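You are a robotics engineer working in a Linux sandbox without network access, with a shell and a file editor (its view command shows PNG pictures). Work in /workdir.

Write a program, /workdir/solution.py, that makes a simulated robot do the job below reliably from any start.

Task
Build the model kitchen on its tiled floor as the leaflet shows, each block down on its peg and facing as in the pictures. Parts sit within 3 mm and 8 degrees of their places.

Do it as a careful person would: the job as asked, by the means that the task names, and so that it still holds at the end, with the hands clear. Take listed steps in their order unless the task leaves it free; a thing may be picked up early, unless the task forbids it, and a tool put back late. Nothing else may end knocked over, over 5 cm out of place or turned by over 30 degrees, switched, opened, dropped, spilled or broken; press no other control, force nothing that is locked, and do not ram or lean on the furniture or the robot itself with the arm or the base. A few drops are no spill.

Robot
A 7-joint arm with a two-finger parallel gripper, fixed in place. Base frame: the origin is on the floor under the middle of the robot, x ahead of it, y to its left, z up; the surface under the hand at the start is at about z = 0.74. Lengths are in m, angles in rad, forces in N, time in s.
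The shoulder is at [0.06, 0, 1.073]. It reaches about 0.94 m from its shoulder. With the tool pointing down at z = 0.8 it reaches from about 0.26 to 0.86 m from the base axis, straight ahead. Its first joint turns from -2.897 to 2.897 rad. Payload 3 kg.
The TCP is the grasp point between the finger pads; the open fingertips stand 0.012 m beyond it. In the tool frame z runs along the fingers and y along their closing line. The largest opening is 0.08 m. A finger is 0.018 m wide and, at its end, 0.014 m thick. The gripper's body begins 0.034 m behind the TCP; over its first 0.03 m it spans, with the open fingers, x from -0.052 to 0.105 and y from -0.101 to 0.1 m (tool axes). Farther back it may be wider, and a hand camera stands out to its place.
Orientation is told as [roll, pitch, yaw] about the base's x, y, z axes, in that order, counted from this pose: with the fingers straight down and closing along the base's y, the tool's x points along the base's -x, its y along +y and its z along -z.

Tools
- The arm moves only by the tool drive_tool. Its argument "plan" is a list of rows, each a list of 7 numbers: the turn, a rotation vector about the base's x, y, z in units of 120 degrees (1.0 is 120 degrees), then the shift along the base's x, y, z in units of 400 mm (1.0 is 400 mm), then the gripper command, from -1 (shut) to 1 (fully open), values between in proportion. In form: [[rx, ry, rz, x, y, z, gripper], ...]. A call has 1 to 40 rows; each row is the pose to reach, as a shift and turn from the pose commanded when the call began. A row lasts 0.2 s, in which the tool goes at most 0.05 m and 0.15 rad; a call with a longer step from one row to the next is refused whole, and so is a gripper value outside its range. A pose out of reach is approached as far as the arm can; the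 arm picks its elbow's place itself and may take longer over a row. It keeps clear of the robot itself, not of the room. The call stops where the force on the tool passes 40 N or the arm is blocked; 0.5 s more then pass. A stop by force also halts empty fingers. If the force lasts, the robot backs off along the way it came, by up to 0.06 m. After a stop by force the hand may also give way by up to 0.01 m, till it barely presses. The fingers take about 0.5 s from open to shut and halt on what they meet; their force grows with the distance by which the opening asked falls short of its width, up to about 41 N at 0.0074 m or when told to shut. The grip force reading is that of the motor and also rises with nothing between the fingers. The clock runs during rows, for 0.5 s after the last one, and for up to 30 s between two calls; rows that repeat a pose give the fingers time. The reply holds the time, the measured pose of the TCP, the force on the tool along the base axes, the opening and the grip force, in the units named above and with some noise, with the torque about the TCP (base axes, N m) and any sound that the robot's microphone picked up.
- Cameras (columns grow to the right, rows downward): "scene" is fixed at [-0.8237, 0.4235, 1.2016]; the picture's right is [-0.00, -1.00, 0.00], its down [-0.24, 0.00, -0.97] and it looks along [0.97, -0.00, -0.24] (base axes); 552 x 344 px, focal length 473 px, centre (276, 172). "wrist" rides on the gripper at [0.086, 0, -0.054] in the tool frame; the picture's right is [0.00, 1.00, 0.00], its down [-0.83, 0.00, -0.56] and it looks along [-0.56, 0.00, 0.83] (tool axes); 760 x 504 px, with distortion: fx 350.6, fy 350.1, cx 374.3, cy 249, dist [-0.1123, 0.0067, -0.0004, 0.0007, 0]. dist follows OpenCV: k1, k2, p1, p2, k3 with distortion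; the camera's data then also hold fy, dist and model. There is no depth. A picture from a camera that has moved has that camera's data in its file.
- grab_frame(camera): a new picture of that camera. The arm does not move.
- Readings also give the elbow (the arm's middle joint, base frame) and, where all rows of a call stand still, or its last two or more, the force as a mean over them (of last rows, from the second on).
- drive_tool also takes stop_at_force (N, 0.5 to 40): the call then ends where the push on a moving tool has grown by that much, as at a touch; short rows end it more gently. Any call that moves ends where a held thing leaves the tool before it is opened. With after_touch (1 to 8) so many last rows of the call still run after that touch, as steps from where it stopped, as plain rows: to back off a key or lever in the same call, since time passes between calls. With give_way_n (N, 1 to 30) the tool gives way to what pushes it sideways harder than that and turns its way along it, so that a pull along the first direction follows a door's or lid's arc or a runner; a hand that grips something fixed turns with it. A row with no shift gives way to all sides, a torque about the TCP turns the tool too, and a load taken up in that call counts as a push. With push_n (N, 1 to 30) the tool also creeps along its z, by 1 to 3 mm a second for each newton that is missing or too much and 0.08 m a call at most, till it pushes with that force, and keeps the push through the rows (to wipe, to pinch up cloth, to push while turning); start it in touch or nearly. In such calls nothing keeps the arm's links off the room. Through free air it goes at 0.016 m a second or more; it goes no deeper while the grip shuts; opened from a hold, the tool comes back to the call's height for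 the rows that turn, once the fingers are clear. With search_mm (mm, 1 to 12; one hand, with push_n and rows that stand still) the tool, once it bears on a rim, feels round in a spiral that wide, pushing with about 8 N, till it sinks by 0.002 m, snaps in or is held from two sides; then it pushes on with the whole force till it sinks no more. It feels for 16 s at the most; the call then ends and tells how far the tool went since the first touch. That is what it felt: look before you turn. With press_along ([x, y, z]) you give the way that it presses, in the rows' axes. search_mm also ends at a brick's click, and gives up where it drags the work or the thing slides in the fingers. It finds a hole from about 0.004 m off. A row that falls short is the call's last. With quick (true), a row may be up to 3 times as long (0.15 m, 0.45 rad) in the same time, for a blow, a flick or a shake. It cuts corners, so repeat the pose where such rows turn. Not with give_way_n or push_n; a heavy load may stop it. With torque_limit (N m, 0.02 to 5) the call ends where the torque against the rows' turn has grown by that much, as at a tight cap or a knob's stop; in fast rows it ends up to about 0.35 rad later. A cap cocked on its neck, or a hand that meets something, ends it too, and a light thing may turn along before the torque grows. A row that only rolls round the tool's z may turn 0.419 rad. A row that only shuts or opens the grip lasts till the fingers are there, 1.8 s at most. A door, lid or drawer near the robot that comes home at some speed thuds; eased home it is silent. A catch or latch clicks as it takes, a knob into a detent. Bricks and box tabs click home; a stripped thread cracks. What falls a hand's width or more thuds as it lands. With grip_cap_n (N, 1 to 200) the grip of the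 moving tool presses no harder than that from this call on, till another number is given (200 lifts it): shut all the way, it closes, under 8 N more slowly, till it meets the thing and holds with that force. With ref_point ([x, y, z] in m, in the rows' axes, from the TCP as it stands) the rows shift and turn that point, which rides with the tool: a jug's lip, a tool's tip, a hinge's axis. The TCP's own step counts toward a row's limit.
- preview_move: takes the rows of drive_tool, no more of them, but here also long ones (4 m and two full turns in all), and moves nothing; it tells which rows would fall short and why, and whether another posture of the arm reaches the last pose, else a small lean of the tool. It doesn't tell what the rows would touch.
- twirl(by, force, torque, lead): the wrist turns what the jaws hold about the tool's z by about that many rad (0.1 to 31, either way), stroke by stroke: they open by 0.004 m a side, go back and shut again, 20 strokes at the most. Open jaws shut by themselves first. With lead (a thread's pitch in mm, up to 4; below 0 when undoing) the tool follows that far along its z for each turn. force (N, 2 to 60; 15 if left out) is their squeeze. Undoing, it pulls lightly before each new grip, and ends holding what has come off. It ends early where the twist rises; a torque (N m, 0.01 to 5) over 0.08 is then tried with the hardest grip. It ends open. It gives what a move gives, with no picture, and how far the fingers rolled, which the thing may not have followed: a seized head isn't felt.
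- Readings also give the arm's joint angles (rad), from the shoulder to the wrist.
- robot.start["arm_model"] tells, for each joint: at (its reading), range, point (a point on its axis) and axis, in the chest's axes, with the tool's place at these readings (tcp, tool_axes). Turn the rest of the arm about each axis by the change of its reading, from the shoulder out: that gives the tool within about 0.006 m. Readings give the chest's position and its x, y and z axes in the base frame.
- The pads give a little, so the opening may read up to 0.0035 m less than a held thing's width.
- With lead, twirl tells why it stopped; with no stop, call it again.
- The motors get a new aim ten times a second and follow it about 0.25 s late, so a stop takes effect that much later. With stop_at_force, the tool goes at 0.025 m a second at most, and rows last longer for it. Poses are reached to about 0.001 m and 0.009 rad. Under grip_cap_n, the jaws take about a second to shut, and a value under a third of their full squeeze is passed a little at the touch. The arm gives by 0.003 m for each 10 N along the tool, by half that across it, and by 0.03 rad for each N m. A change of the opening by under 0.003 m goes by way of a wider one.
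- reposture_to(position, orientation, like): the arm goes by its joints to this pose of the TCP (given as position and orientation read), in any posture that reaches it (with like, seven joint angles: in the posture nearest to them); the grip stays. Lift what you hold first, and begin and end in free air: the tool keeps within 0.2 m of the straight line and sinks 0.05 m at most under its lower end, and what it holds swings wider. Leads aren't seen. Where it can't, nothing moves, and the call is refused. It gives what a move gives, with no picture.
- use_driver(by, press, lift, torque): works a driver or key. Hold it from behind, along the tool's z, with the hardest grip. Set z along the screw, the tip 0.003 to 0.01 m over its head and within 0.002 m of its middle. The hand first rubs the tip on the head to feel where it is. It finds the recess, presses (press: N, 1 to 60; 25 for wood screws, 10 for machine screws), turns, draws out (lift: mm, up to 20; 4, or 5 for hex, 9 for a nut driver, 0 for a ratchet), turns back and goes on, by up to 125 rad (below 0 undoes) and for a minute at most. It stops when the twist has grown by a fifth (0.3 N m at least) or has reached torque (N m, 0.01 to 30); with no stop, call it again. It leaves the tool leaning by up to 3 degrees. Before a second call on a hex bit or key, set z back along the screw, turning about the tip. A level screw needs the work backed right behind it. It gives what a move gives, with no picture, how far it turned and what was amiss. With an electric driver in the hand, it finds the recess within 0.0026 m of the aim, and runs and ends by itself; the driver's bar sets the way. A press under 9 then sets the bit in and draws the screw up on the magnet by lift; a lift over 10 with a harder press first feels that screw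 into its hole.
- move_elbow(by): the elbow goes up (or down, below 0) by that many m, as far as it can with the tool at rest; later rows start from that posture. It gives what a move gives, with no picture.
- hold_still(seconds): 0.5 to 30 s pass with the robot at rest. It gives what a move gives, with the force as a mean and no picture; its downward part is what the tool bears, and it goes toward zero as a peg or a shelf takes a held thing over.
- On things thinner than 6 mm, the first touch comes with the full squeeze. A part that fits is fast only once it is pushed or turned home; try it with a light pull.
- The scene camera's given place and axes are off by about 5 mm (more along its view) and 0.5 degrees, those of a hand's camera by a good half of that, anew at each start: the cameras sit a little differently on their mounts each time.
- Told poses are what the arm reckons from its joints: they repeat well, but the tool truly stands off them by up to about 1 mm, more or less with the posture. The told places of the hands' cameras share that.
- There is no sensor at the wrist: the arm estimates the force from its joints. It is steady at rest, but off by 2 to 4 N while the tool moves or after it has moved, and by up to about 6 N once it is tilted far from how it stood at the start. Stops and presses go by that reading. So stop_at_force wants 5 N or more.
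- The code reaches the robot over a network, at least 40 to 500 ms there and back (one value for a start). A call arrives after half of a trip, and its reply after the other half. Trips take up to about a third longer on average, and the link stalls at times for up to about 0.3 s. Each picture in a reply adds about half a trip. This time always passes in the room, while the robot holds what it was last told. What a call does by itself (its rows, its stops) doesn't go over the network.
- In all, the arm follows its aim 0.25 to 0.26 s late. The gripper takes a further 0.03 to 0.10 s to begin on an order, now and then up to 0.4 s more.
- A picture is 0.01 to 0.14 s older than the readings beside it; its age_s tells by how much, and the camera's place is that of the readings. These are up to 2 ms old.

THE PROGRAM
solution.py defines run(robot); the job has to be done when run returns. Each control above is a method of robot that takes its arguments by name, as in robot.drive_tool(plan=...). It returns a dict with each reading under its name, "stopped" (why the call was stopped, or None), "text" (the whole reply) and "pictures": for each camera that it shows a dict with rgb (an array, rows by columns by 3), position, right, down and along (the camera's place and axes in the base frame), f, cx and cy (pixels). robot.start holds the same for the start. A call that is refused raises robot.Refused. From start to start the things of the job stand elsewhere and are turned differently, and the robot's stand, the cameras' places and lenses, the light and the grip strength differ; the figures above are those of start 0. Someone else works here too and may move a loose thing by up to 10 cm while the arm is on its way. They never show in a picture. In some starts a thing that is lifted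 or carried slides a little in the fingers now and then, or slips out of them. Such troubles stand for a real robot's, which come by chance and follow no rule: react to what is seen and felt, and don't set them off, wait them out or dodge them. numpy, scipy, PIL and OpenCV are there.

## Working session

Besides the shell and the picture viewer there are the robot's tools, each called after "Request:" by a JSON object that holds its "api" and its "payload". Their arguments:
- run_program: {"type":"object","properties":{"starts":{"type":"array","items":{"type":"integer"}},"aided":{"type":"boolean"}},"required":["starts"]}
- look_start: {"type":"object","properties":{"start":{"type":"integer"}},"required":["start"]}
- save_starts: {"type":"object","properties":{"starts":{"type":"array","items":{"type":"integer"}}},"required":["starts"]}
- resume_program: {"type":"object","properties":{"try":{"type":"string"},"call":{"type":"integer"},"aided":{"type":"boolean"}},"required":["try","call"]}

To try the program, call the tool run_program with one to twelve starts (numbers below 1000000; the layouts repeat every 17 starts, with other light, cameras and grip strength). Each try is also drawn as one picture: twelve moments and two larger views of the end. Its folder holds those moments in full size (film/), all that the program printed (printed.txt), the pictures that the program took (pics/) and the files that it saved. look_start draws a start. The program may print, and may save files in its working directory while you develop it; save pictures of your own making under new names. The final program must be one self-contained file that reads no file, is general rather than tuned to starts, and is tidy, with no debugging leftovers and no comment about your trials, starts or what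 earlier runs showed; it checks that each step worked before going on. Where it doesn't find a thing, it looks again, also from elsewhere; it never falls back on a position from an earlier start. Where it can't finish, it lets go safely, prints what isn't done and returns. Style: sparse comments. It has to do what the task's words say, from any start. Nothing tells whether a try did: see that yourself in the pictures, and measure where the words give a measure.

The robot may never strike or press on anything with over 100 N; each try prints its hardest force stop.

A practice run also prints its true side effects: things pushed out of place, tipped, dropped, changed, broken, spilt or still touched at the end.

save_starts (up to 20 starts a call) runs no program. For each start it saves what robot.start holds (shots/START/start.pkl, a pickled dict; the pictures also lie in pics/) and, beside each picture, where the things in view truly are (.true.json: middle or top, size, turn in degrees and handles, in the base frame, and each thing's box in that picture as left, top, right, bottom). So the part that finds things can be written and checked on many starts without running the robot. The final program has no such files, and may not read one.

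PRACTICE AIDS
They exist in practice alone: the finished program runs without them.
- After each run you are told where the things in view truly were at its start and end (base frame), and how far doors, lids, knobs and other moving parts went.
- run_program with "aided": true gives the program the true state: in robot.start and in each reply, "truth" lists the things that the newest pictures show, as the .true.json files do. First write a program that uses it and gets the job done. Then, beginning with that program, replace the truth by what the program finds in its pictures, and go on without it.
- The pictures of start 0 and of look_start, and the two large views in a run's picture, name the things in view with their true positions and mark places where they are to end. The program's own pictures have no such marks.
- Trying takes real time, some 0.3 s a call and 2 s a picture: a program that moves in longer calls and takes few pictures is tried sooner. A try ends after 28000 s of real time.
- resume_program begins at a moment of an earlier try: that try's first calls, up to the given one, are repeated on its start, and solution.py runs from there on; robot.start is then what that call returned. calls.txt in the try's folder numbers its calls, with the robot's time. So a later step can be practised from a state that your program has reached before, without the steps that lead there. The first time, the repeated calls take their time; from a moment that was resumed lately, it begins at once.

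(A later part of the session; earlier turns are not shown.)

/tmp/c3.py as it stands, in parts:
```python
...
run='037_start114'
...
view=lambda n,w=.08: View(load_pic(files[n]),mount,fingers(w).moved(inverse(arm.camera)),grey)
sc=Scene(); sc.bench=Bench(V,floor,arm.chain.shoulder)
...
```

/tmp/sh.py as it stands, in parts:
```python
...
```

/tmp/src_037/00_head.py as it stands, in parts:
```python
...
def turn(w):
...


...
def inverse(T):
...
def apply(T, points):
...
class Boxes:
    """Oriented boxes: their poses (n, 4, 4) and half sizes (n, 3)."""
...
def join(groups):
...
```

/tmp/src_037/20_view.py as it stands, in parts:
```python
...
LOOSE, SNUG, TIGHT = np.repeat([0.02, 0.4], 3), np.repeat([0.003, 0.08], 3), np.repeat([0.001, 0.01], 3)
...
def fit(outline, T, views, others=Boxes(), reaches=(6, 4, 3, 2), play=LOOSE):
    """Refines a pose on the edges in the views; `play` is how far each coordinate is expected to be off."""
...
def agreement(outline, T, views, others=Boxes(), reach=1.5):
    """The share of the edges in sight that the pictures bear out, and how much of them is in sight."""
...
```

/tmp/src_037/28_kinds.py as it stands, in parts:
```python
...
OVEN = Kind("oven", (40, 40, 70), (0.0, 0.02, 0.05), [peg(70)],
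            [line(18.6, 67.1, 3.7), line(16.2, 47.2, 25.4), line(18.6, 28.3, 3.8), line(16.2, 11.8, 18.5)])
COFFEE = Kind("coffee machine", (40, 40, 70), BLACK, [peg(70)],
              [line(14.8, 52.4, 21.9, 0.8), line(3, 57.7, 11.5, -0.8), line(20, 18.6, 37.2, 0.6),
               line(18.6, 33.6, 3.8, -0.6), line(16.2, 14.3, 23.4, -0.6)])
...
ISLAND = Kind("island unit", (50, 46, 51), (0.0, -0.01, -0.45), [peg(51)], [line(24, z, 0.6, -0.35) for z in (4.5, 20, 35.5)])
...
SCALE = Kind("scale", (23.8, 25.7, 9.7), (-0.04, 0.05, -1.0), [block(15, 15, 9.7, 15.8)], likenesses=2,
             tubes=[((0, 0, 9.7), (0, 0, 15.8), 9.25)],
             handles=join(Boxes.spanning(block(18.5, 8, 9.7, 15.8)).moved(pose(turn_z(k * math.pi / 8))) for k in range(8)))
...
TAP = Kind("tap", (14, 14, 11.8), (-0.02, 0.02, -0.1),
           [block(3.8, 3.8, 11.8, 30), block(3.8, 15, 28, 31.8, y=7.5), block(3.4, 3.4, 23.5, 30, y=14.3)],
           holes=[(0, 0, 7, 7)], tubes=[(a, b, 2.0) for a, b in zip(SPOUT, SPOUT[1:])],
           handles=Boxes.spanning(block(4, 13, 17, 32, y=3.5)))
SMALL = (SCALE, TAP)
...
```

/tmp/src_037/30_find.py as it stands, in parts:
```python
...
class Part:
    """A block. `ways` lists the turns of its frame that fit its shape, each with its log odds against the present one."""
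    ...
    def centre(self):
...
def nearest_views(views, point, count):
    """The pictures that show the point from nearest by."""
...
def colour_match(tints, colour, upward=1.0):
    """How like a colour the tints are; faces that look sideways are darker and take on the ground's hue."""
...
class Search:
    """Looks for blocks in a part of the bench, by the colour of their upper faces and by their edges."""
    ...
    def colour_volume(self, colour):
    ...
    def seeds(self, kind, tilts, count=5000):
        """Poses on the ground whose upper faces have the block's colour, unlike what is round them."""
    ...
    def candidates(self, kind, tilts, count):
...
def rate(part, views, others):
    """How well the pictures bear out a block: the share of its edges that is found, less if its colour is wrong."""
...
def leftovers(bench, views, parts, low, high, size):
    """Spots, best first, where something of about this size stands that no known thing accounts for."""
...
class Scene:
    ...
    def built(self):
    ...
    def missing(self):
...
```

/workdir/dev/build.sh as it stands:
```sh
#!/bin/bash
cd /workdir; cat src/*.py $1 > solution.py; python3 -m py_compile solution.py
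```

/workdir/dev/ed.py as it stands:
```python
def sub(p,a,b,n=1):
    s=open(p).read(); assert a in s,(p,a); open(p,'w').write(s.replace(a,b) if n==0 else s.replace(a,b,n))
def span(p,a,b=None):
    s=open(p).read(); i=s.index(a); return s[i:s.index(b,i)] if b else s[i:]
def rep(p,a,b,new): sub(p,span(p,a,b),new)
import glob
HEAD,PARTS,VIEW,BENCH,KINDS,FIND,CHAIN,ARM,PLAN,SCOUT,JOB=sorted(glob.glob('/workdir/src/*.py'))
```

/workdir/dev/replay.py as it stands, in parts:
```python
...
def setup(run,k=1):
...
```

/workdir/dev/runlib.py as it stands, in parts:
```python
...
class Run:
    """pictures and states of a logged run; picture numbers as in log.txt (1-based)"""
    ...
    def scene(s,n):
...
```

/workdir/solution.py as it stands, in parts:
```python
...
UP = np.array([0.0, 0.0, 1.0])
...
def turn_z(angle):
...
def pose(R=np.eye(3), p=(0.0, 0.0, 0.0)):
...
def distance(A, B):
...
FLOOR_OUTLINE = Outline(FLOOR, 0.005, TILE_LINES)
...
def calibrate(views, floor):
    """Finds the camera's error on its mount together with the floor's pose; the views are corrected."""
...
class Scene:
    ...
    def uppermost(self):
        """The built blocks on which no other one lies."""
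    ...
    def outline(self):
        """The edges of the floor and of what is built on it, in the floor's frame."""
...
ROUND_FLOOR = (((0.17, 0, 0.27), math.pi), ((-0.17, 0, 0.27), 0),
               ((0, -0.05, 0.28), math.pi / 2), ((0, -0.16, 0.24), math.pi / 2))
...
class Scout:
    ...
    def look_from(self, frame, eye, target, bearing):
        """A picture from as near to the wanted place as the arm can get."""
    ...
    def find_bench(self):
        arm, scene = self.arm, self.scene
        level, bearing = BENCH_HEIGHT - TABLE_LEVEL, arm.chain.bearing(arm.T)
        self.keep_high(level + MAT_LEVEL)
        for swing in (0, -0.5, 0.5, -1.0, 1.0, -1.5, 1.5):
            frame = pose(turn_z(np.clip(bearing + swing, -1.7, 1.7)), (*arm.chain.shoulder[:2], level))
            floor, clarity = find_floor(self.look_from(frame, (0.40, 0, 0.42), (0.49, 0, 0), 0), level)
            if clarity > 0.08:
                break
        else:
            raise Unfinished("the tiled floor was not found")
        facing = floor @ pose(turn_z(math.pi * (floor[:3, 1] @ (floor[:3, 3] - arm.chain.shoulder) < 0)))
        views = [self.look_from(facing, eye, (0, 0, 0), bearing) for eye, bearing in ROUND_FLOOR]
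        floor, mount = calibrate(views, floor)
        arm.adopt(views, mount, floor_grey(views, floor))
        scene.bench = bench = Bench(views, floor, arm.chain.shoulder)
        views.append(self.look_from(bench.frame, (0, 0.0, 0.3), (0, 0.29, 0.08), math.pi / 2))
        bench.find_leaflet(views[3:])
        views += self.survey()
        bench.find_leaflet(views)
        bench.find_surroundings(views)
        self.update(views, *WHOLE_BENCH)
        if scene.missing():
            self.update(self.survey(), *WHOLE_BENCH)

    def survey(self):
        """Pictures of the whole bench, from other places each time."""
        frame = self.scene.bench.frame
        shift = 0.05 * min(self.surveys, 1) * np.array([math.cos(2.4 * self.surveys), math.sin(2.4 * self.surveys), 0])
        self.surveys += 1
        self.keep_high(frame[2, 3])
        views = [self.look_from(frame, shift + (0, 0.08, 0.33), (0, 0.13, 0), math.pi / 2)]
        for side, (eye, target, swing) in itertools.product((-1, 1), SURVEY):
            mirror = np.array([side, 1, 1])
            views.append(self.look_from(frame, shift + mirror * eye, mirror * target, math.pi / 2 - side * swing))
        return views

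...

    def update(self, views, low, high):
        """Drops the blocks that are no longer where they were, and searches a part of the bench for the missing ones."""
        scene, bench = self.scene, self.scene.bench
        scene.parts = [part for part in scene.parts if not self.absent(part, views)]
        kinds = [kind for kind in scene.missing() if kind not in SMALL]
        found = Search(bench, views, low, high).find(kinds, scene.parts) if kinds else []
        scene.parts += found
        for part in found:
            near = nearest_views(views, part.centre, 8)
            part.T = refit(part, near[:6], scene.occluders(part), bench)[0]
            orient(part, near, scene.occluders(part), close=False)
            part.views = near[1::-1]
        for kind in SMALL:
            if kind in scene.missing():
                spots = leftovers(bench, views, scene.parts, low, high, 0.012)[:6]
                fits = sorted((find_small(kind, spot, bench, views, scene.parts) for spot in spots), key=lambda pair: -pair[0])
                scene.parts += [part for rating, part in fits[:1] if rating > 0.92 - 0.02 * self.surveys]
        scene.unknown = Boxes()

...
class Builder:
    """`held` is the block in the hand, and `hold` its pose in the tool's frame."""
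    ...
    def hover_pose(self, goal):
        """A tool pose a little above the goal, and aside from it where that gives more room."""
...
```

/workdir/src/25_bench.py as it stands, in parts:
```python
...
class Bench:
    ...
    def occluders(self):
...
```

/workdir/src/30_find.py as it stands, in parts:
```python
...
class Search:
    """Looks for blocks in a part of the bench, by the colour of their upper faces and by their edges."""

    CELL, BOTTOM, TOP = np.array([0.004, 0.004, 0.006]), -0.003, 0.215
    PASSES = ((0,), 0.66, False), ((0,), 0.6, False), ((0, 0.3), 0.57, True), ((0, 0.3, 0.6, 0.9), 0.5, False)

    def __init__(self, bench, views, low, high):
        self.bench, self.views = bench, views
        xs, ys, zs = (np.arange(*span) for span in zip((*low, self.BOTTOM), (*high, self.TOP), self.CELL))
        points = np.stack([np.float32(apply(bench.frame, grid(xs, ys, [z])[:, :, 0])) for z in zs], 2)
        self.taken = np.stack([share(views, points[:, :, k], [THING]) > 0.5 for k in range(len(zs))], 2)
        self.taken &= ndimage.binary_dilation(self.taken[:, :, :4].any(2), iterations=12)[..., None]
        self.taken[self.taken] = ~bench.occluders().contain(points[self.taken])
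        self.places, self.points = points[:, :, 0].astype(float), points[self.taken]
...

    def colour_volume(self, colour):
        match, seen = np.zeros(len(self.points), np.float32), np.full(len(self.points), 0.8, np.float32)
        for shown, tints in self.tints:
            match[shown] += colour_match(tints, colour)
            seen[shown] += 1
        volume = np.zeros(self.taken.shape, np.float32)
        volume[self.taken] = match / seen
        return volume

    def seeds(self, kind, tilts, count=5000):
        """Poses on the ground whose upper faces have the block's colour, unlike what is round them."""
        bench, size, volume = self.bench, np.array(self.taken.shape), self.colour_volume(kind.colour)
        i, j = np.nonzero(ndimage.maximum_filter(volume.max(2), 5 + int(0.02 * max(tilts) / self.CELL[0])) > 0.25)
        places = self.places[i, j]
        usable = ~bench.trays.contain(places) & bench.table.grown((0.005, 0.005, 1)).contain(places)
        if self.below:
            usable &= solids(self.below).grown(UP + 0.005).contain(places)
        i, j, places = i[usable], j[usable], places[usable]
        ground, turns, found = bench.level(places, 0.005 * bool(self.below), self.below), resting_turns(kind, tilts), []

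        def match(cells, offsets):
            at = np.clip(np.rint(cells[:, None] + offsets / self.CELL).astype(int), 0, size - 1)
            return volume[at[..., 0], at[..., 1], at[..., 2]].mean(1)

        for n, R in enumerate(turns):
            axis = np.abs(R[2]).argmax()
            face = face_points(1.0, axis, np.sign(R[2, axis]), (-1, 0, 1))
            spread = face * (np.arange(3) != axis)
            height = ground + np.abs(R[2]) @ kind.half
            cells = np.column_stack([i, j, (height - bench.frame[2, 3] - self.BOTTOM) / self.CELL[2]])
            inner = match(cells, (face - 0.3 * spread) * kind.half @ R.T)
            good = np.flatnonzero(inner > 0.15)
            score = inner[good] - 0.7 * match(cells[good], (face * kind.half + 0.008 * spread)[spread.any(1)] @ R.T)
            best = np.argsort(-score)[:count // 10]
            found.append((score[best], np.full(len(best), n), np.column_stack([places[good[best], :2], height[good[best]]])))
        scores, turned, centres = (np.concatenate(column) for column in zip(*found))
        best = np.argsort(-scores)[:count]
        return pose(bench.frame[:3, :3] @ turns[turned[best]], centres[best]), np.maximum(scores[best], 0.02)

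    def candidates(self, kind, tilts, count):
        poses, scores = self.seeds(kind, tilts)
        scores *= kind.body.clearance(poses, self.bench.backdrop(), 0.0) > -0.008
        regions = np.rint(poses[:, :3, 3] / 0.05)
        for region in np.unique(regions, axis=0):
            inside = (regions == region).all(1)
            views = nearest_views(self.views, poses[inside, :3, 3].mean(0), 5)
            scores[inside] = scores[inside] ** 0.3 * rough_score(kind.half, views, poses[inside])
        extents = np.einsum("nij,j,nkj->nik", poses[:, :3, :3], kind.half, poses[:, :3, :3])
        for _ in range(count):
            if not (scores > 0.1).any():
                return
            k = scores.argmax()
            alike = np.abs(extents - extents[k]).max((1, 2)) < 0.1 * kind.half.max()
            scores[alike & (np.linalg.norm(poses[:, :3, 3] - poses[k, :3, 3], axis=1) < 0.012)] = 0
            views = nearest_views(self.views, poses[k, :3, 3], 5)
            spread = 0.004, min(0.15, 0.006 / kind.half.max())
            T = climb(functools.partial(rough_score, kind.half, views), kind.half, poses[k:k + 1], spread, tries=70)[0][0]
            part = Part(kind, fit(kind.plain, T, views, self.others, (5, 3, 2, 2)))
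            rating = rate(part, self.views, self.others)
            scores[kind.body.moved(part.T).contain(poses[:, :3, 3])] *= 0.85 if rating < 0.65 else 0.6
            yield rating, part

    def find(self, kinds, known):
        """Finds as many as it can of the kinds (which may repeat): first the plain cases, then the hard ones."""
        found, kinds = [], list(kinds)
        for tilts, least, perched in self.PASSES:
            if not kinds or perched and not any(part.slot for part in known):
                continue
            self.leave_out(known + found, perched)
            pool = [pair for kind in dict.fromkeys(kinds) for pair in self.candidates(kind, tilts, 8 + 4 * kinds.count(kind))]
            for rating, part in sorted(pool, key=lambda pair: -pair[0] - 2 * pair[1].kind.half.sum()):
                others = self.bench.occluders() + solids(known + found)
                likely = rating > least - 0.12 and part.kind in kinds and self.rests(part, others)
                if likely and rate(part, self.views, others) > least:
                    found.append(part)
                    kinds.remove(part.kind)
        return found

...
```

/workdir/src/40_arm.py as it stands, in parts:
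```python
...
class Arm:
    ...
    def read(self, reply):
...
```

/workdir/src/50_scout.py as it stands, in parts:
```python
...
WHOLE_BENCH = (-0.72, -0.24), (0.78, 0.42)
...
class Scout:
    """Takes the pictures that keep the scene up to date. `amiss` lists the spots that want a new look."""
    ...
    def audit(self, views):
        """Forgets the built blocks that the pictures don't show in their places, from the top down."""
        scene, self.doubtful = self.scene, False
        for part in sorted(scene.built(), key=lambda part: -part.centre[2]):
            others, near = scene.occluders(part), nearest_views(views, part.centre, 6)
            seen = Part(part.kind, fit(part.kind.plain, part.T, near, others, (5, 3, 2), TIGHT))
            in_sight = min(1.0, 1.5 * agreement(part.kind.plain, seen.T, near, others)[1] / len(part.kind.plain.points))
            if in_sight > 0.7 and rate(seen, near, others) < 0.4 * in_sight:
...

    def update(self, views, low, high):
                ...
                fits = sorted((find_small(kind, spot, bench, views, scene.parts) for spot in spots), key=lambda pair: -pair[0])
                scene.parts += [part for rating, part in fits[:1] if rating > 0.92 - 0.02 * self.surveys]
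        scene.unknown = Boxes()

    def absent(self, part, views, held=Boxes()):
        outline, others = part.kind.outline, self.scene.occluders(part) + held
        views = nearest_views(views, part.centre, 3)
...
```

```bash
cd /workdir && (python3 dev/replay.py 037_start118 > /tmp/r118 2>&1 &) ; cat > /tmp/c5.py <<'EOF'
exec(open('/tmp/c3.py').read())
def shares(sc,W,drop=False):
    low=[]
    for part in sorted(sc.built(),key=lambda p:-p.centre[2]):
        o,others, near = part.kind.outline,sc.occluders(part), nearest_views(W, part.centre, 5)
        sh,am=agreement(o,fit(o,part.T,near,others,(3,2),TIGHT),near,others)
        top=not any(q.slot.on is part.slot for q in sc.built())
        if top: low.append((round(float(sh),2),round(float(am/o.size/max(len(near),1)),2),part.kind.name[:4]))
        if drop and top and sh<.4: sc.parts.remove(part)
    return low
import copy as cp
keep=list(sc.parts)
for ns in ((438,440,442,444,446),(474,476,478,480,482)):
    sc.parts=list(keep); print(shares(sc,[view(n) for n in ns],True))
exec(open('dev/runlib.py').read())
for run,nn in (('034_start73',[106]),('034_start75',[41]),('034_start83',[87,99,135,140]),('034_start84',[119]),('034_start95',[83,101,220]),('033_start70',[51,124,143])):
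    R=Run(run)
    for n in nn: print(run,n,sorted(shares(R.scene(n),[R.view(k) for k in range(n,n+5)]))[:3],flush=True)
EOF
timeout 200 python3 /tmp/c5.py; tail -22 /tmp/cal0 | awk '{print $1,$(NF-5),$(NF-4),$(NF-3)}' | tr '\n' ';'; echo; awk -F'|' '{split($1,a,"err");split($2,b,"mount"); sub(/ err/,"",b[1]); gsub(/ /,"",a[2]); gsub(/ /,"",b[1]); if (a[2]!=b[1]) print}' /tmp/cal0; wc -l /tmp/cal0; sleep 30; cat /tmp/r118
```

```text
[(0.24, 0.54, 'hood'), (0.23, 0.43, 'spla'), (0.25, 0.49, 'oven'), (0.29, 0.53, 'coff'), (0.31, 0.56, 'hob'), (0.36, 0.51, 'wide'), (0.74, 0.56, 'low '), (0.31, 0.57, 'low ')]
[(0.26, 0.54, 'hood'), (0.22, 0.43, 'spla'), (0.25, 0.49, 'oven'), (0.29, 0.53, 'coff'), (0.3, 0.56, 'hob'), (0.34, 0.5, 'wide'), (0.74, 0.57, 'low '), (0.31, 0.58, 'low ')]
034_start73 106 [(0.78, 0.18, 'frid'), (0.83, 0.15, 'lard'), (0.83, 0.49, 'cupb')]
034_start75 41 [(0.82, 0.37, 'wide')]
034_start83 87 [(0.79, 0.43, 'cupb'), (0.81, 0.32, 'hood'), (0.86, 0.38, 'cupb')]
034_start83 99 [(0.78, 0.48, 'cupb'), (0.82, 0.39, 'hood'), (0.84, 0.48, 'cupb')]
034_start83 135 [(0.0, 0.0, 'hood'), (0.37, 0.3, 'cupb'), (0.76, 0.34, 'frid')]
034_start83 140 [(0.75, 0.34, 'frid'), (0.76, 0.5, 'cupb'), (0.79, 0.27, 'lard')]
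034_start84 119 [(0.73, 0.07, 'lard'), (0.81, 0.2, 'frid'), (0.82, 0.45, 'hood')]
034_start95 83 [(0.81, 0.22, 'low '), (0.82, 0.42, 'low '), (0.83, 0.44, 'hob')]
034_start95 101 [(0.8, 0.19, 'low '), (0.8, 0.54, 'hob'), (0.8, 0.56, 'low ')]
034_start95 220 [(0.66, 0.43, 'cupb'), (0.67, 0.05, 'isla'), (0.75, 0.26, 'lard')]
033_start70 51 [(0.82, 0.3, 'low '), (0.82, 0.43, 'low '), (0.83, 0.5, 'hob')]
033_start70 124 [(0.77, 0.45, 'cupb'), (0.79, 0.35, 'lard'), (0.8, 0.18, 'lard')]
033_start70 143 [(0.78, 0.3, 'frid'), (0.78, 0.32, 'cupb'), (0.81, 0.33, 'lard')]
033_start82 agr 0.72 mount;033_start81 agr 0.66 mount;033_start80 0.73 mount [;033_start79 0.63 mount [;033_start78 agr 0.72 mount;033_start77 0.71 mount [;033_start76 agr 0.65 mount;033_start74 0.71 mount [;033_start72 agr 0.63 mount;033_start71 agr 0.69 mount;033_start70 0.73 mount [;033_start68 agr 0.68 mount;024_start67 agr 0.72 mount;024_start66 agr 0.72 mount;024_start65 0.67 mount [;024_start63 agr 0.59 mount;024_start62 agr 0.73 mount;024_start60 0.73 mount [;024_start58 0.68 mount [;024_start56 0.73 mount [;024_start55 agr 0.70 mount;024_start54 0.74 mount [;
037_start118 err [  0.  -11.4] z 765.3 agr 0.32 | err [0.1 0.3] z 765.2 agr 0.59 mount [ 4.6 -0.5 -3.8]
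46 /tmp/cal0
```

```bash
cd /workdir && cat > /tmp/e6.py <<'EOF'
exec(open('dev/ed.py').read())
s=open(SCOUT).read(); a=s.index("            others, near = scene.occluders(part), nearest_views(views, part.centre, 6)\n            seen = Part"); b=s.index("    def update(self, views, low, high):")
open(SCOUT,'w').write(s[:a]+'''            outline, others, near = part.kind.outline, scene.occluders(part), nearest_views(views, part.centre, 5)
            share, amount = agreement(outline, fit(outline, part.T, near, others, (3, 2), TIGHT), near, others)
            if share < 0.45 and amount > 0.25 * outline.size * len(near) and part in scene.uppermost():
                scene.parts.remove(part)

'''+s[b:])
sub(SCOUT,'''        facing = floor @ pose(turn_z(math.pi * (floor[:3, 1] @ (floor[:3, 3] - arm.chain.shoulder) < 0)))
        views = [self.look_from(facing, eye, (0, 0, 0), bearing) for eye, bearing in ROUND_FLOOR]
        floor, mount = calibrate(views, floor)
''','''        floor, mount, views = self.calibration(floor)
''')
sub(SCOUT,'''    def survey(self):''','''    def calibration(self, floor):
        """The floor's pose, the camera's error on its mount and their pictures; taken again if they agree badly."""
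        facing = floor @ pose(turn_z(math.pi * (floor[:3, 1] @ (floor[:3, 3] - self.arm.chain.shoulder) < 0)))
        results = {}
        for rise in (0, 0.03, 0.06):
            views = [self.look_from(facing, eye + rise * UP, (0, 0, 0), bearing) for eye, bearing in ROUND_FLOOR]
            found, mount = calibrate(views, floor)
            results[agreement(FLOOR_OUTLINE, found, views)[0]] = found, mount, views
            if max(results) > 0.48:
                break
        return results[max(results)]

    def survey(self):''')
EOF
python3 /tmp/e6.py; dev/build.sh ""; awk 'length>130{print FILENAME": "FNR}' solution.py; cat /tmp/r118; cat runs/037_start115/printed.txt; python3 /tmp/sh.py 037_start115 40 100 0.36 6;  awk '$1>38 && $1<100' runs/037_start115/calls.txt | awk '{printf "%s:%s%s ", $1,int($2),($4=="grab_frame"?"P":($4=="drive_tool"?"":substr($4,1,4)))}'
```

```text
clarity 0.36137938 [0.4712 0.2893 0.765 ] -46.0
floor [0.4721 0.3033 0.7652] -45.133065142755754 mount [ 0.0046 -0.0005 -0.0038] [-0.0008  0.0051 -0.0012] grey [ 0.1226 -0.1484  4.9273]
frame [0.4987 0.3341 0.7502] -45.096440108077964 table [ 0.0025  0.1975 -0.035 ] [[0.7575 0.4025 0.025 ]] trays 2
missing []
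fridge [0.8768 0.2377 0.8132] 0.76
island top [0.5675 0.4477 0.7559] 0.76
larder [0.8147 0.013  0.8237] 0.74
larder [0.5871 0.0881 0.8243] 0.74
wide drawer [0.2459 0.3753 0.7774] 0.79
coffee machine [0.3164 0.6612 0.7852] 0.79
hood [0.4637 0.6343 0.751 ] 0.78
splashback [0.1816 0.4591 0.7682] 0.76
cupboard [0.2253 0.7252 0.7675] 0.77
low drawer [0.405  0.5073 0.7674] 0.74
oven [0.3161 0.5481 0.7857] 0.69
cupboard [0.1627 0.6479 0.7695] 0.69
island unit [0.6681 0.3222 0.7754] 0.67
island unit [0.6761 0.102  0.7759] 0.68
hob [0.1194 0.5028 0.7556] 0.73
low drawer [0.385  0.7197 0.7573] 0.69
island unit [ 0.6723 -0.0289  0.7753] 0.69
scale [0.7031 0.2091 0.756 ] 0.67
tap [0.8006 0.2822 0.7473] 0.49
Trying again: the arm did not get where it was sent.
Trying again: the island top has turned in the fingers.
Trying again: the arm did not get where it was sent.
Trying again: the oven is not where it was.
The kitchen is built.
175 175
22
39:84P 40:118 41:118P 42:123 43:123P 44:130 45:130P 46:134 47:134P 48:137 49:137P 50:141 51:141P 52:145 53:145P 54:149 55:149P 56:156 57:156P 58:160 59:160P 60:163 61:163P 62:168 63:168P 64:172 65:172P 66:201 67:201P 68:205move 69:209 70:209P 71:210 72:213 73:215 74:216 75:217 76:217P 77:223 78:225 79:226 80:226P 81:234move 82:240 83:242 84:242P 85:247 86:248 87:248P 88:253move 89:255 90:257 91:257P 92:271 93:271P 94:272 95:273 96:275 97:276 98:277 99:279 
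```

View /workdir/pics/b.png

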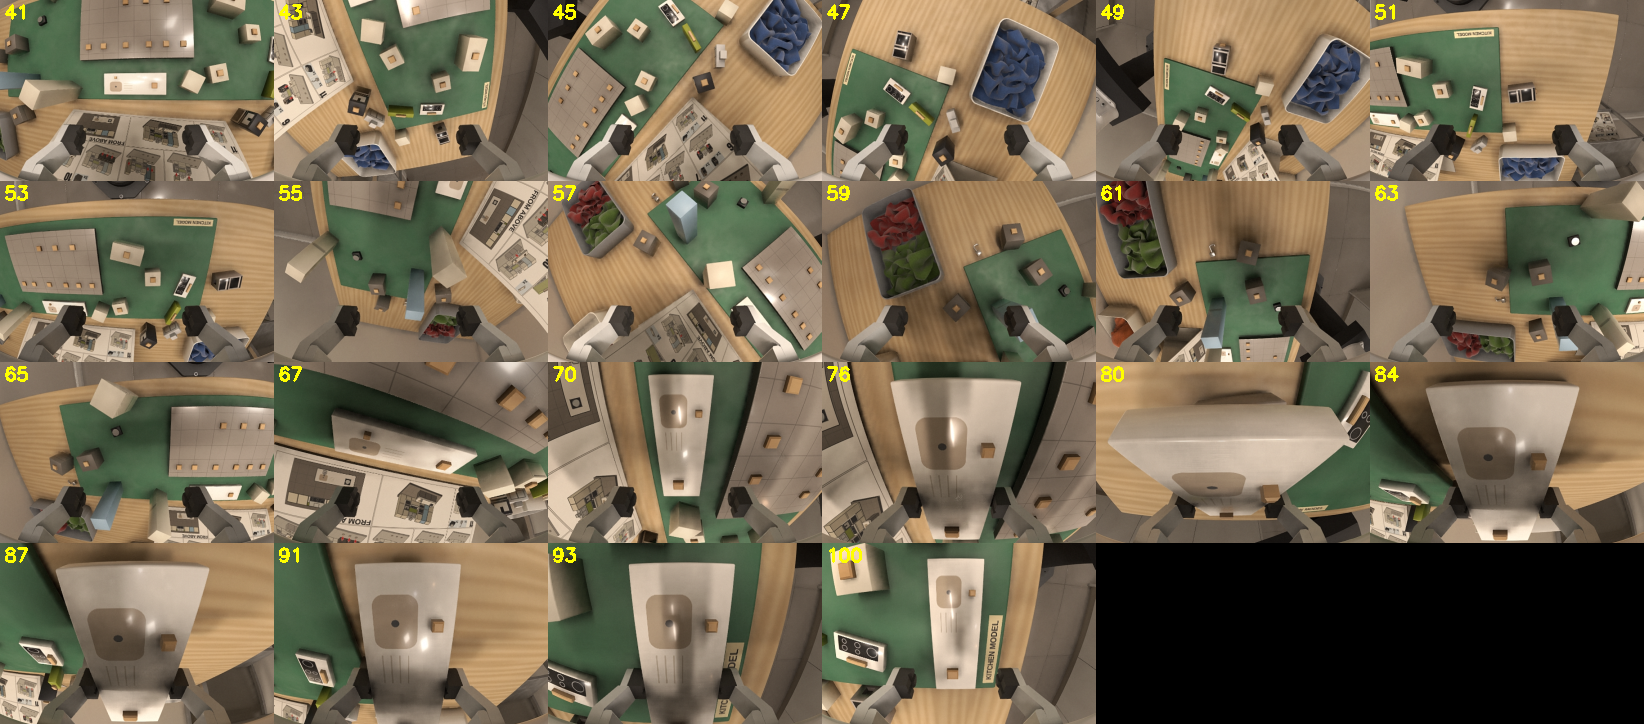

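```bash
cd /workdir && cat > /tmp/c6.py <<'EOF'
import sys; k=int(sys.argv[1]); sys.argv=sys.argv[:1]
exec(open('dev/replay.py').read())
sc,V,view,files=setup('037_start115')
S=Scout(None,sc); S.surveys=1; S.update(V,*WHOLE_BENCH)
print('missing',[k.name for k in sc.missing()])
W=[view(n) for n in range(20,33)]
if k:
    S.surveys=2; S.update(W,*WHOLE_BENCH); print('missing2',[k.name for k in sc.missing()])
for p in sc.parts:
    if p.kind in (OVEN,COFFEE,TAP,SCALE,ISLAND): print(p.kind.name,p.centre,p.T[2,:3],round(float(rate(p,V,sc.occluders(p))),2))
for R in (turn([math.pi/2,0,0]),):
  best=[]
  for yaw in np.radians([53,143]):
    T=pose(turn_z(yaw)@R,(0.108,0.657,0.76)); vs=nearest_views(V,T[:3,3],5); T=fit(OVEN.plain,T,vs,Boxes(),(8,5,3,2))
    print('true oven',T[:3,3],agreement(OVEN.plain,T,vs),rate(Part(OVEN,T),V,sc.bench.occluders()),rate(Part(COFFEE,T),V,sc.bench.occluders()))
for n in (35,36,37): print(n,(inverse(sc.bench.frame)@view(n).told)[:3,3])
print('oven',apply(inverse(sc.bench.frame),np.array([0.108,0.657,0.76])))
EOF
python3 /tmp/c6.py 0 > /tmp/r0 2>&1 & cd /workdir; python3 /tmp/c6.py 1 > /tmp/r1 2>&1; wait; cat /tmp/r0; tail -12 /tmp/r1
```

```text
clarity 0.41875455 [0.4325 0.2596 0.765 ] -44.00000000000002
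floor [0.4351 0.264  0.765 ] -44.95317218454271 mount [0.0007 0.0018 0.0042] [-0.0039  0.0011 -0.0004] grey [ 0.1316 -0.1431  4.9767]
frame [0.4638 0.2922 0.75  ] -44.94099917155615 table [-0.0025  0.2    -0.035 ] [[0.7575 0.4    0.025 ]] trays 2
missing ['oven']
coffee machine [0.4106 0.6406 0.7752] [0.0087 0.0052 0.9999] 0.87
island unit [0.7185 0.031  0.7761] [-0.0073 -0.0004  1.    ] 0.83
island unit [0.8661 0.1893 0.7659] [0.0046 0.0027 1.    ] 0.86
island unit [ 0.8077 -0.0337  0.7715] [-0.1887 -0.0581  0.9803] 0.77
scale [0.6088 0.0361 0.7563] [ 0.003  -0.0156  0.9999] 0.77
tap [0.8704 0.0345 0.7483] [ 0.9968 -0.0718  0.0363] 0.61
true oven [0.1111 0.6555 0.7602] (np.float64(0.7522639992868646), np.float64(555.5)) 0.7378704010831774 0.41374971756436435
true oven [0.1068 0.6558 0.7618] (np.float64(0.30993227938753287), np.float64(599.5)) 0.18239663933017036 0.12877555377124322
35 [0.0856 0.1174 0.0953]
36 [-0.5134  0.0578  0.1183]
37 [-0.5099 -0.1327  0.0429]
oven [-0.5095  0.0068  0.01  ]
coffee machine [0.4106 0.6406 0.7752] [0.0087 0.0052 0.9999] 0.87
island unit [0.7185 0.031  0.7761] [-0.0073 -0.0004  1.    ] 0.83
island unit [0.8661 0.1893 0.7659] [0.0046 0.0027 1.    ] 0.86
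island unit [ 0.8077 -0.0337  0.7715] [-0.1887 -0.0581  0.9803] 0.77
scale [0.6088 0.0361 0.7563] [ 0.003  -0.0156  0.9999] 0.77
tap [0.8704 0.0345 0.7483] [ 0.9968 -0.0718  0.0363] 0.61
true oven [0.1111 0.6555 0.7602] (np.float64(0.7522639992868646), np.float64(555.5)) 0.7378704010831774 0.41374971756436435
true oven [0.1068 0.6558 0.7618] (np.float64(0.30993227938753287), np.float64(599.5)) 0.18239663933017036 0.12877555377124322
35 [0.0856 0.1174 0.0953]
36 [-0.5134  0.0578  0.1183]
37 [-0.5099 -0.1327  0.0429]
oven [-0.5095  0.0068  0.01  ]
```

```bash
cd /workdir && cat > /tmp/e7.py <<'EOF'
exec(open('dev/ed.py').read())
sub(FIND,'''    PASSES = ((0,), 0.66, False), ((0,), 0.6, False), ((0, 0.3), 0.57, True), ((0, 0.3, 0.6, 0.9), 0.5, False)
''','''    # The tilts that are tried, the rating that is asked for, whether on the kitchen, and by how much the top's shade may differ.
    PASSES = (((0,), 0.66, False, 0), ((0,), 0.6, False, 0), ((0,), 0.6, False, 0.9),
              ((0, 0.3), 0.57, True, 0), ((0, 0.3, 0.6, 0.9), 0.5, False, 0), ((0, 0.3, 0.6, 0.9), 0.57, False, 0.9))
''')
sub(FIND,'''    def colour_volume(self, colour):
        match, seen = np.zeros(len(self.points), np.float32), np.full(len(self.points), 0.8, np.float32)
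        for shown, tints in self.tints:
            match[shown] += colour_match(tints, colour)
''','''    def colour_volume(self, colour, leeway):
        match, seen = np.zeros(len(self.points), np.float32), np.full(len(self.points), 0.8, np.float32)
        leeway = np.float32(leeway * UP)
        for shown, tints in self.tints:
            match[shown] += colour_match(tints - np.clip(tints - colour, -leeway, leeway), colour)
''')
sub(FIND,"def seeds(self, kind, tilts, count=5000):","def seeds(self, kind, tilts, leeway, count=5000):")
sub(FIND,"self.colour_volume(kind.colour)","self.colour_volume(kind.colour, leeway)")
sub(FIND,'''    def candidates(self, kind, tilts, count):
        poses, scores = self.seeds(kind, tilts)''','''    def candidates(self, kind, tilts, leeway, count):
        poses, scores = self.seeds(kind, tilts, leeway)''')
sub(FIND,"for tilts, least, perched in self.PASSES:","for tilts, least, perched, leeway in self.PASSES:")
sub(FIND,'''            pool = [pair for kind in dict.fromkeys(kinds) for pair in self.candidates(kind, tilts, 8 + 4 * kinds.count(kind))]
''','''            pool = [pair for kind in dict.fromkeys(kinds)
                    for pair in self.candidates(kind, tilts, leeway, 8 + 4 * kinds.count(kind))]
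''')
sub(SCOUT,'''if rating > 0.92 - 0.02 * self.surveys]
        scene.unknown = Boxes()
''','''if rating > 0.92 - 0.02 * self.surveys]
        unfound = sum(kind not in SMALL for kind in scene.missing())
        spots = leftovers(bench, views, scene.parts, low, high, 0.04)[:unfound] if unfound else []
        scene.unknown = join(Boxes(pose(p=spot), (0.04, 0.04, 0.06)) for spot in spots)
''')
EOF
python3 /tmp/e7.py; cat > /tmp/c6.py <<'EOF'
import sys; k=int(sys.argv[1]); sys.argv=sys.argv[:1]
exec(open('dev/replay.py').read())
sc,V,view,files=setup('037_start115')
if k: Search.PASSES=Search.PASSES[:2]
t=time.time(); S=Scout(None,sc); S.surveys=1; S.update(V,*WHOLE_BENCH)
print('missing',[k.name for k in sc.missing()],'unknown',sc.unknown.poses[:,:3,3],time.time()-t)
for p in sc.parts:
    if p.kind in (OVEN,COFFEE): print(p.kind.name,p.centre,p.T[2,:3],round(float(rate(p,V,sc.occluders(p))),2))
EOF
python3 /tmp/c6.py 0 > /tmp/r0 2>&1 & cd /workdir; python3 /tmp/c6.py 1 > /tmp/r1 2>&1; wait; tail -n +4 /tmp/r0 /tmp/r1
```

```text
==> /tmp/r0 <==
missing [] unknown [] 40.410661697387695
coffee machine [0.4106 0.6406 0.7752] [0.0087 0.0052 0.9999] 0.87
oven [0.111  0.6555 0.7602] [ 0.0009 -1.      0.0011] 0.74

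==> /tmp/r1 <==
missing ['oven'] unknown [[0.0986 0.6652 0.751 ]] 41.751617193222046
coffee machine [0.4106 0.6406 0.7752] [0.0087 0.0052 0.9999] 0.87
```

```bash
cd /workdir; cat dev/logger.py | head -40; dev/build.sh ""; awk 'length>130{print FILENAME": "FNR}' solution.py; diff -r /tmp/src_037 src | grep '^>' | cut -c1-140 | sed -n '1,200p' | grep -v '^> *$' | wc -l; dev/build.sh dev/logger.py; cat >> solution.py <<'EOF'

_carry = Builder.carry
def _logged(self, goal):
    before = self.hold[2, 3]
    _carry(self, goal)
    off = distance(self.arm.T, self.hover_pose(goal))
    if off > 0.003: print('CARRY', self.held.kind.name, 'off', round(float(off) * 1000), self.arm.stopped)
Builder.carry = _logged
EOF
python3 -m py_compile solution.py
```

```text
import pickle, time, traceback
class Logged:
    def __init__(self, robot):
        self._r, self._n, self._f, self.pics = robot, 0, open('log.txt', 'w', buffering=1), 0
        self.start, self.Refused, self.t = robot.start, robot.Refused, 0
    def note(self, *a): print('#', *a, file=self._f)
    def __getattr__(self, name):
        def call(**k):
            r = getattr(self._r, name)(**k); self._n += 1; self.t = r.get('t', self.t)
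            o = {a: b for a, b in k.items() if a not in ('plan', 'camera')}
            if name == 'grab_frame': self.pics += 1; print(' ', self._n, 'pic', self.pics, file=self._f)
            elif 'position' in r:
                print(' ', self._n, f"t={r['t']:.0f} cpu={time.process_time():.0f} n={len(k.get('plan', ()))}", o or '', r['position'], 'w', r['width'], 'F', r['contact_force'], 'q', *[f'{q:.1f}' for q in r['joint angles']], str(r['stopped'] or '')[:75], str(r.get('sound') or r.get('sounds') or ''), file=self._f)
            return r
        return call
def _fmt(x, B):
    if isinstance(x, Part): return f'<{x.kind.name} {_fmt(x.T, B)} riv{len(x.rivals)}>'
    if isinstance(x, (Slot,)): return 'slot'
    if isinstance(x, Move): return f'Move({x.cost:.1f} {_fmt(x.part, B)} -> {_fmt(x.goal, B)} {"SLOT" if x.slot else "aside"})'
    if isinstance(x, np.record): return f'grasp(w{x.width*1000:.0f} c{x.contact:.2f}{" P" if x.by_peg else " H" if x.makeshift else ""} at{np.round(x.pose[:3,3]*1000)} z{np.round(x.pose[:3,2],2)} x{np.round(x.pose[:3,0],1)})'
    if isinstance(x, np.ndarray) and x.shape == (4, 4):
        L = inverse(B.scene.bench.floor) @ x if B.scene.bench else x
        return f'({L[0,3]*1000:.1f},{L[1,3]*1000:.1f},{L[2,3]*1000:.1f} y{math.degrees(heading(L)):.1f} t{math.degrees(math.acos(np.clip(L[2,2],-1,1))):.1f})'
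    if isinstance(x, tuple): return ' '.join(_fmt(y, B) for y in x)
    if isinstance(x, (float, np.floating)): return f'{x:.4f}'
    if isinstance(x, (View, list, Boxes)): return ''
    return str(x)
_run, _Builder = run, Builder
def run(robot):
    global Builder
    R = Logged(robot); B = _Builder(R); Builder = lambda robot: B; states = []
    if 'RESUME' in globals(): RESUME(B)
    def trace(obj, name, before=False, extra=None, only=None):
        f = getattr(obj, name)
        def g(*a, **k):
            if before: R.note(name, _fmt(a, B))
            try: r = f(*a, **k)
            except (Mishap, Unfinished) as e:
78
```

Request:
{"api": "run_program", "payload": {"starts": [114,118], "aided": false}}

```text
start 114: the program ran to its end; ended at 1408 s after 670 calls; force stops 0; side effects: none; picture: runs/038_start114/film.png
truly, at the start (base frame, m): model floor middle [0.366, 0.338, 0.76], turned -45.0 degrees; wide drawer block middle [0.158, 0.448, 0.779], turned -50.0 degrees; hob worktop block middle [0.006, 0.567, 0.758], turned -30.0 degrees; splashback block middle [0.148, 0.638, 0.77], turned -101.0 degrees; cooker hood block middle [0.366, 0.549, 0.775], turned 24.0 degrees; low drawer block middle [0.132, 0.73, 0.769], turned 97.0 degrees; double oven block middle [0.243, 0.638, 0.788], turned -161.0 degrees; top cupboard block middle [0.354, 0.709, 0.762], turned -178.0 degrees; tall larder block middle [0.619, 0.355, 0.823], turned 87.0 degrees; low drawer block middle [0.075, 0.475, 0.769], turned -56.0 degrees; coffee machine block middle [0.174, 0.526, 0.788], turned 5.0 degrees; top cupboard block middle [0.247, 0.78, 0.762], turned 41.0 degrees; tall larder block middle [0.659, 0.195, 0.823], turned 39.0 degrees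; tall fridge block middle [0.646, 0.275, 0.823], turned 65.0 degrees; island unit block middle [0.745, 0.296, 0.768], turned 21.0 degrees; island unit block middle [0.53, 0.209, 0.778], turned 122.0 degrees
truly, at the end (base frame, m): model floor middle [0.366, 0.338, 0.76], turned -45.0 degrees; wide drawer block middle [0.425, 0.367, 0.794], turned -45.0 degrees; hob worktop block middle [0.425, 0.367, 0.825], turned -45.0 degrees; splashback block middle [0.434, 0.376, 0.847], turned 135.0 degrees; cooker hood block middle [0.431, 0.373, 0.886], turned -44.0 degrees; low drawer block middle [0.465, 0.327, 0.784], turned -45.0 degrees; double oven block middle [0.385, 0.407, 0.836], turned -46.0 degrees; top cupboard block middle [0.384, 0.407, 0.89], turned -46.0 degrees; tall larder block middle [0.326, 0.465, 0.838], turned -45.0 degrees; low drawer block middle [0.384, 0.407, 0.784], turned -45.0 degrees; coffee machine block middle [0.465, 0.327, 0.836], turned -45.0 degrees; top cupboard block middle [0.465, 0.328, 0.89], turned -45.0 degrees; tall larder block middle [0.494, 0.298, 0.838], turned -45.0 degrees; tall fridge block middle [0.355, 0.437, 0.838], turned -45.0 degrees; island unit block middle [0.31, 0.324, 0.793], turned -45.0 degrees; island unit block middle [0.274, 0.36, 0.793], turned -46.0 degrees
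Trying again: the low drawer slipped out of the fingers.
Trying again: the cupboard slid too far in the fingers.
Trying again: the island unit did not go down.
The kitchen is built.
t=1408 cpu=181 pics=179 open=0

start 118: the program ran to its end; ended at 1562 s after 723 calls; force stops 0; side effects: none; picture: runs/038_start118/film.png
truly, at the start (base frame, m): model floor middle [0.472, 0.303, 0.76], turned -45.0 degrees; wide drawer block middle [0.246, 0.375, 0.779], turned 37.0 degrees; hob worktop block middle [0.12, 0.503, 0.758], turned 157.0 degrees; splashback block middle [0.182, 0.459, 0.77], turned 72.0 degrees; cooker hood block middle [0.469, 0.638, 0.751], turned 128.0 degrees; low drawer block middle [0.385, 0.719, 0.759], turned 90.0 degrees; double oven block middle [0.316, 0.548, 0.788], turned -117.0 degrees; top cupboard block middle [0.162, 0.648, 0.769], turned 89.0 degrees; tall larder block middle [0.588, 0.087, 0.823], turned -47.0 degrees; low drawer block middle [0.405, 0.507, 0.769], turned -90.0 degrees; coffee machine block middle [0.316, 0.661, 0.788], turned 128.0 degrees; top cupboard block middle [0.225, 0.725, 0.767], turned -84.0 degrees; tall larder block middle [0.815, 0.012, 0.823], turned -101.0 degrees; tall fridge block middle [0.877, 0.238, 0.813], turned 2.0 degrees; island unit block middle [0.668, 0.322, 0.778], turned -93.0 degrees; island unit block middle [0.673, -0.03, 0.778], turned -109.0 degrees
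truly, at the end (base frame, m): model floor middle [0.472, 0.303, 0.76], turned -45.0 degrees; wide drawer block middle [0.531, 0.333, 0.794], turned -45.0 degrees; hob worktop block middle [0.531, 0.333, 0.825], turned -45.0 degrees; splashback block middle [0.54, 0.342, 0.847], turned -45.0 degrees; cooker hood block middle [0.537, 0.339, 0.886], turned -45.0 degrees; low drawer block middle [0.571, 0.292, 0.784], turned -45.0 degrees; double oven block middle [0.49, 0.373, 0.836], turned -45.0 degrees; top cupboard block middle [0.49, 0.372, 0.89], turned -45.0 degrees; tall larder block middle [0.433, 0.43, 0.838], turned -44.0 degrees; low drawer block middle [0.49, 0.373, 0.784], turned -45.0 degrees; coffee machine block middle [0.571, 0.293, 0.836], turned -45.0 degrees; top cupboard block middle [0.571, 0.293, 0.89], turned -45.0 degrees; tall larder block middle [0.6, 0.263, 0.838], turned -45.0 degrees; tall fridge block middle [0.461, 0.401, 0.838], turned -45.0 degrees; island unit block middle [0.38, 0.325, 0.793], turned -45.0 degrees; island unit block middle [0.451, 0.252, 0.793], turned -45.0 degrees
Trying again: the island unit was not gripped as planned.
Trying again: the tap lies otherwise than it seemed.
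Trying again: the tap lies otherwise than it seemed.
The kitchen is built.
t=1562 cpu=220 pics=183 open=0
```

```bash
cd /workdir && dev/build.sh "" && rm -rf /tmp/src_039 && cp -r src /tmp/src_039 && md5sum solution.py && tail -3 solution.py && grep -c "pickle\|Logged\|CARRY" solution.py
```

```text
2c6504ba080377d11ed63db81c586bc6  solution.py
        print(f"Stopped: {reason}. Not in place: {', '.join(slot.kind.name for slot in builder.scene.open_slots())}.")
    finally:
        builder.leave()
0
```

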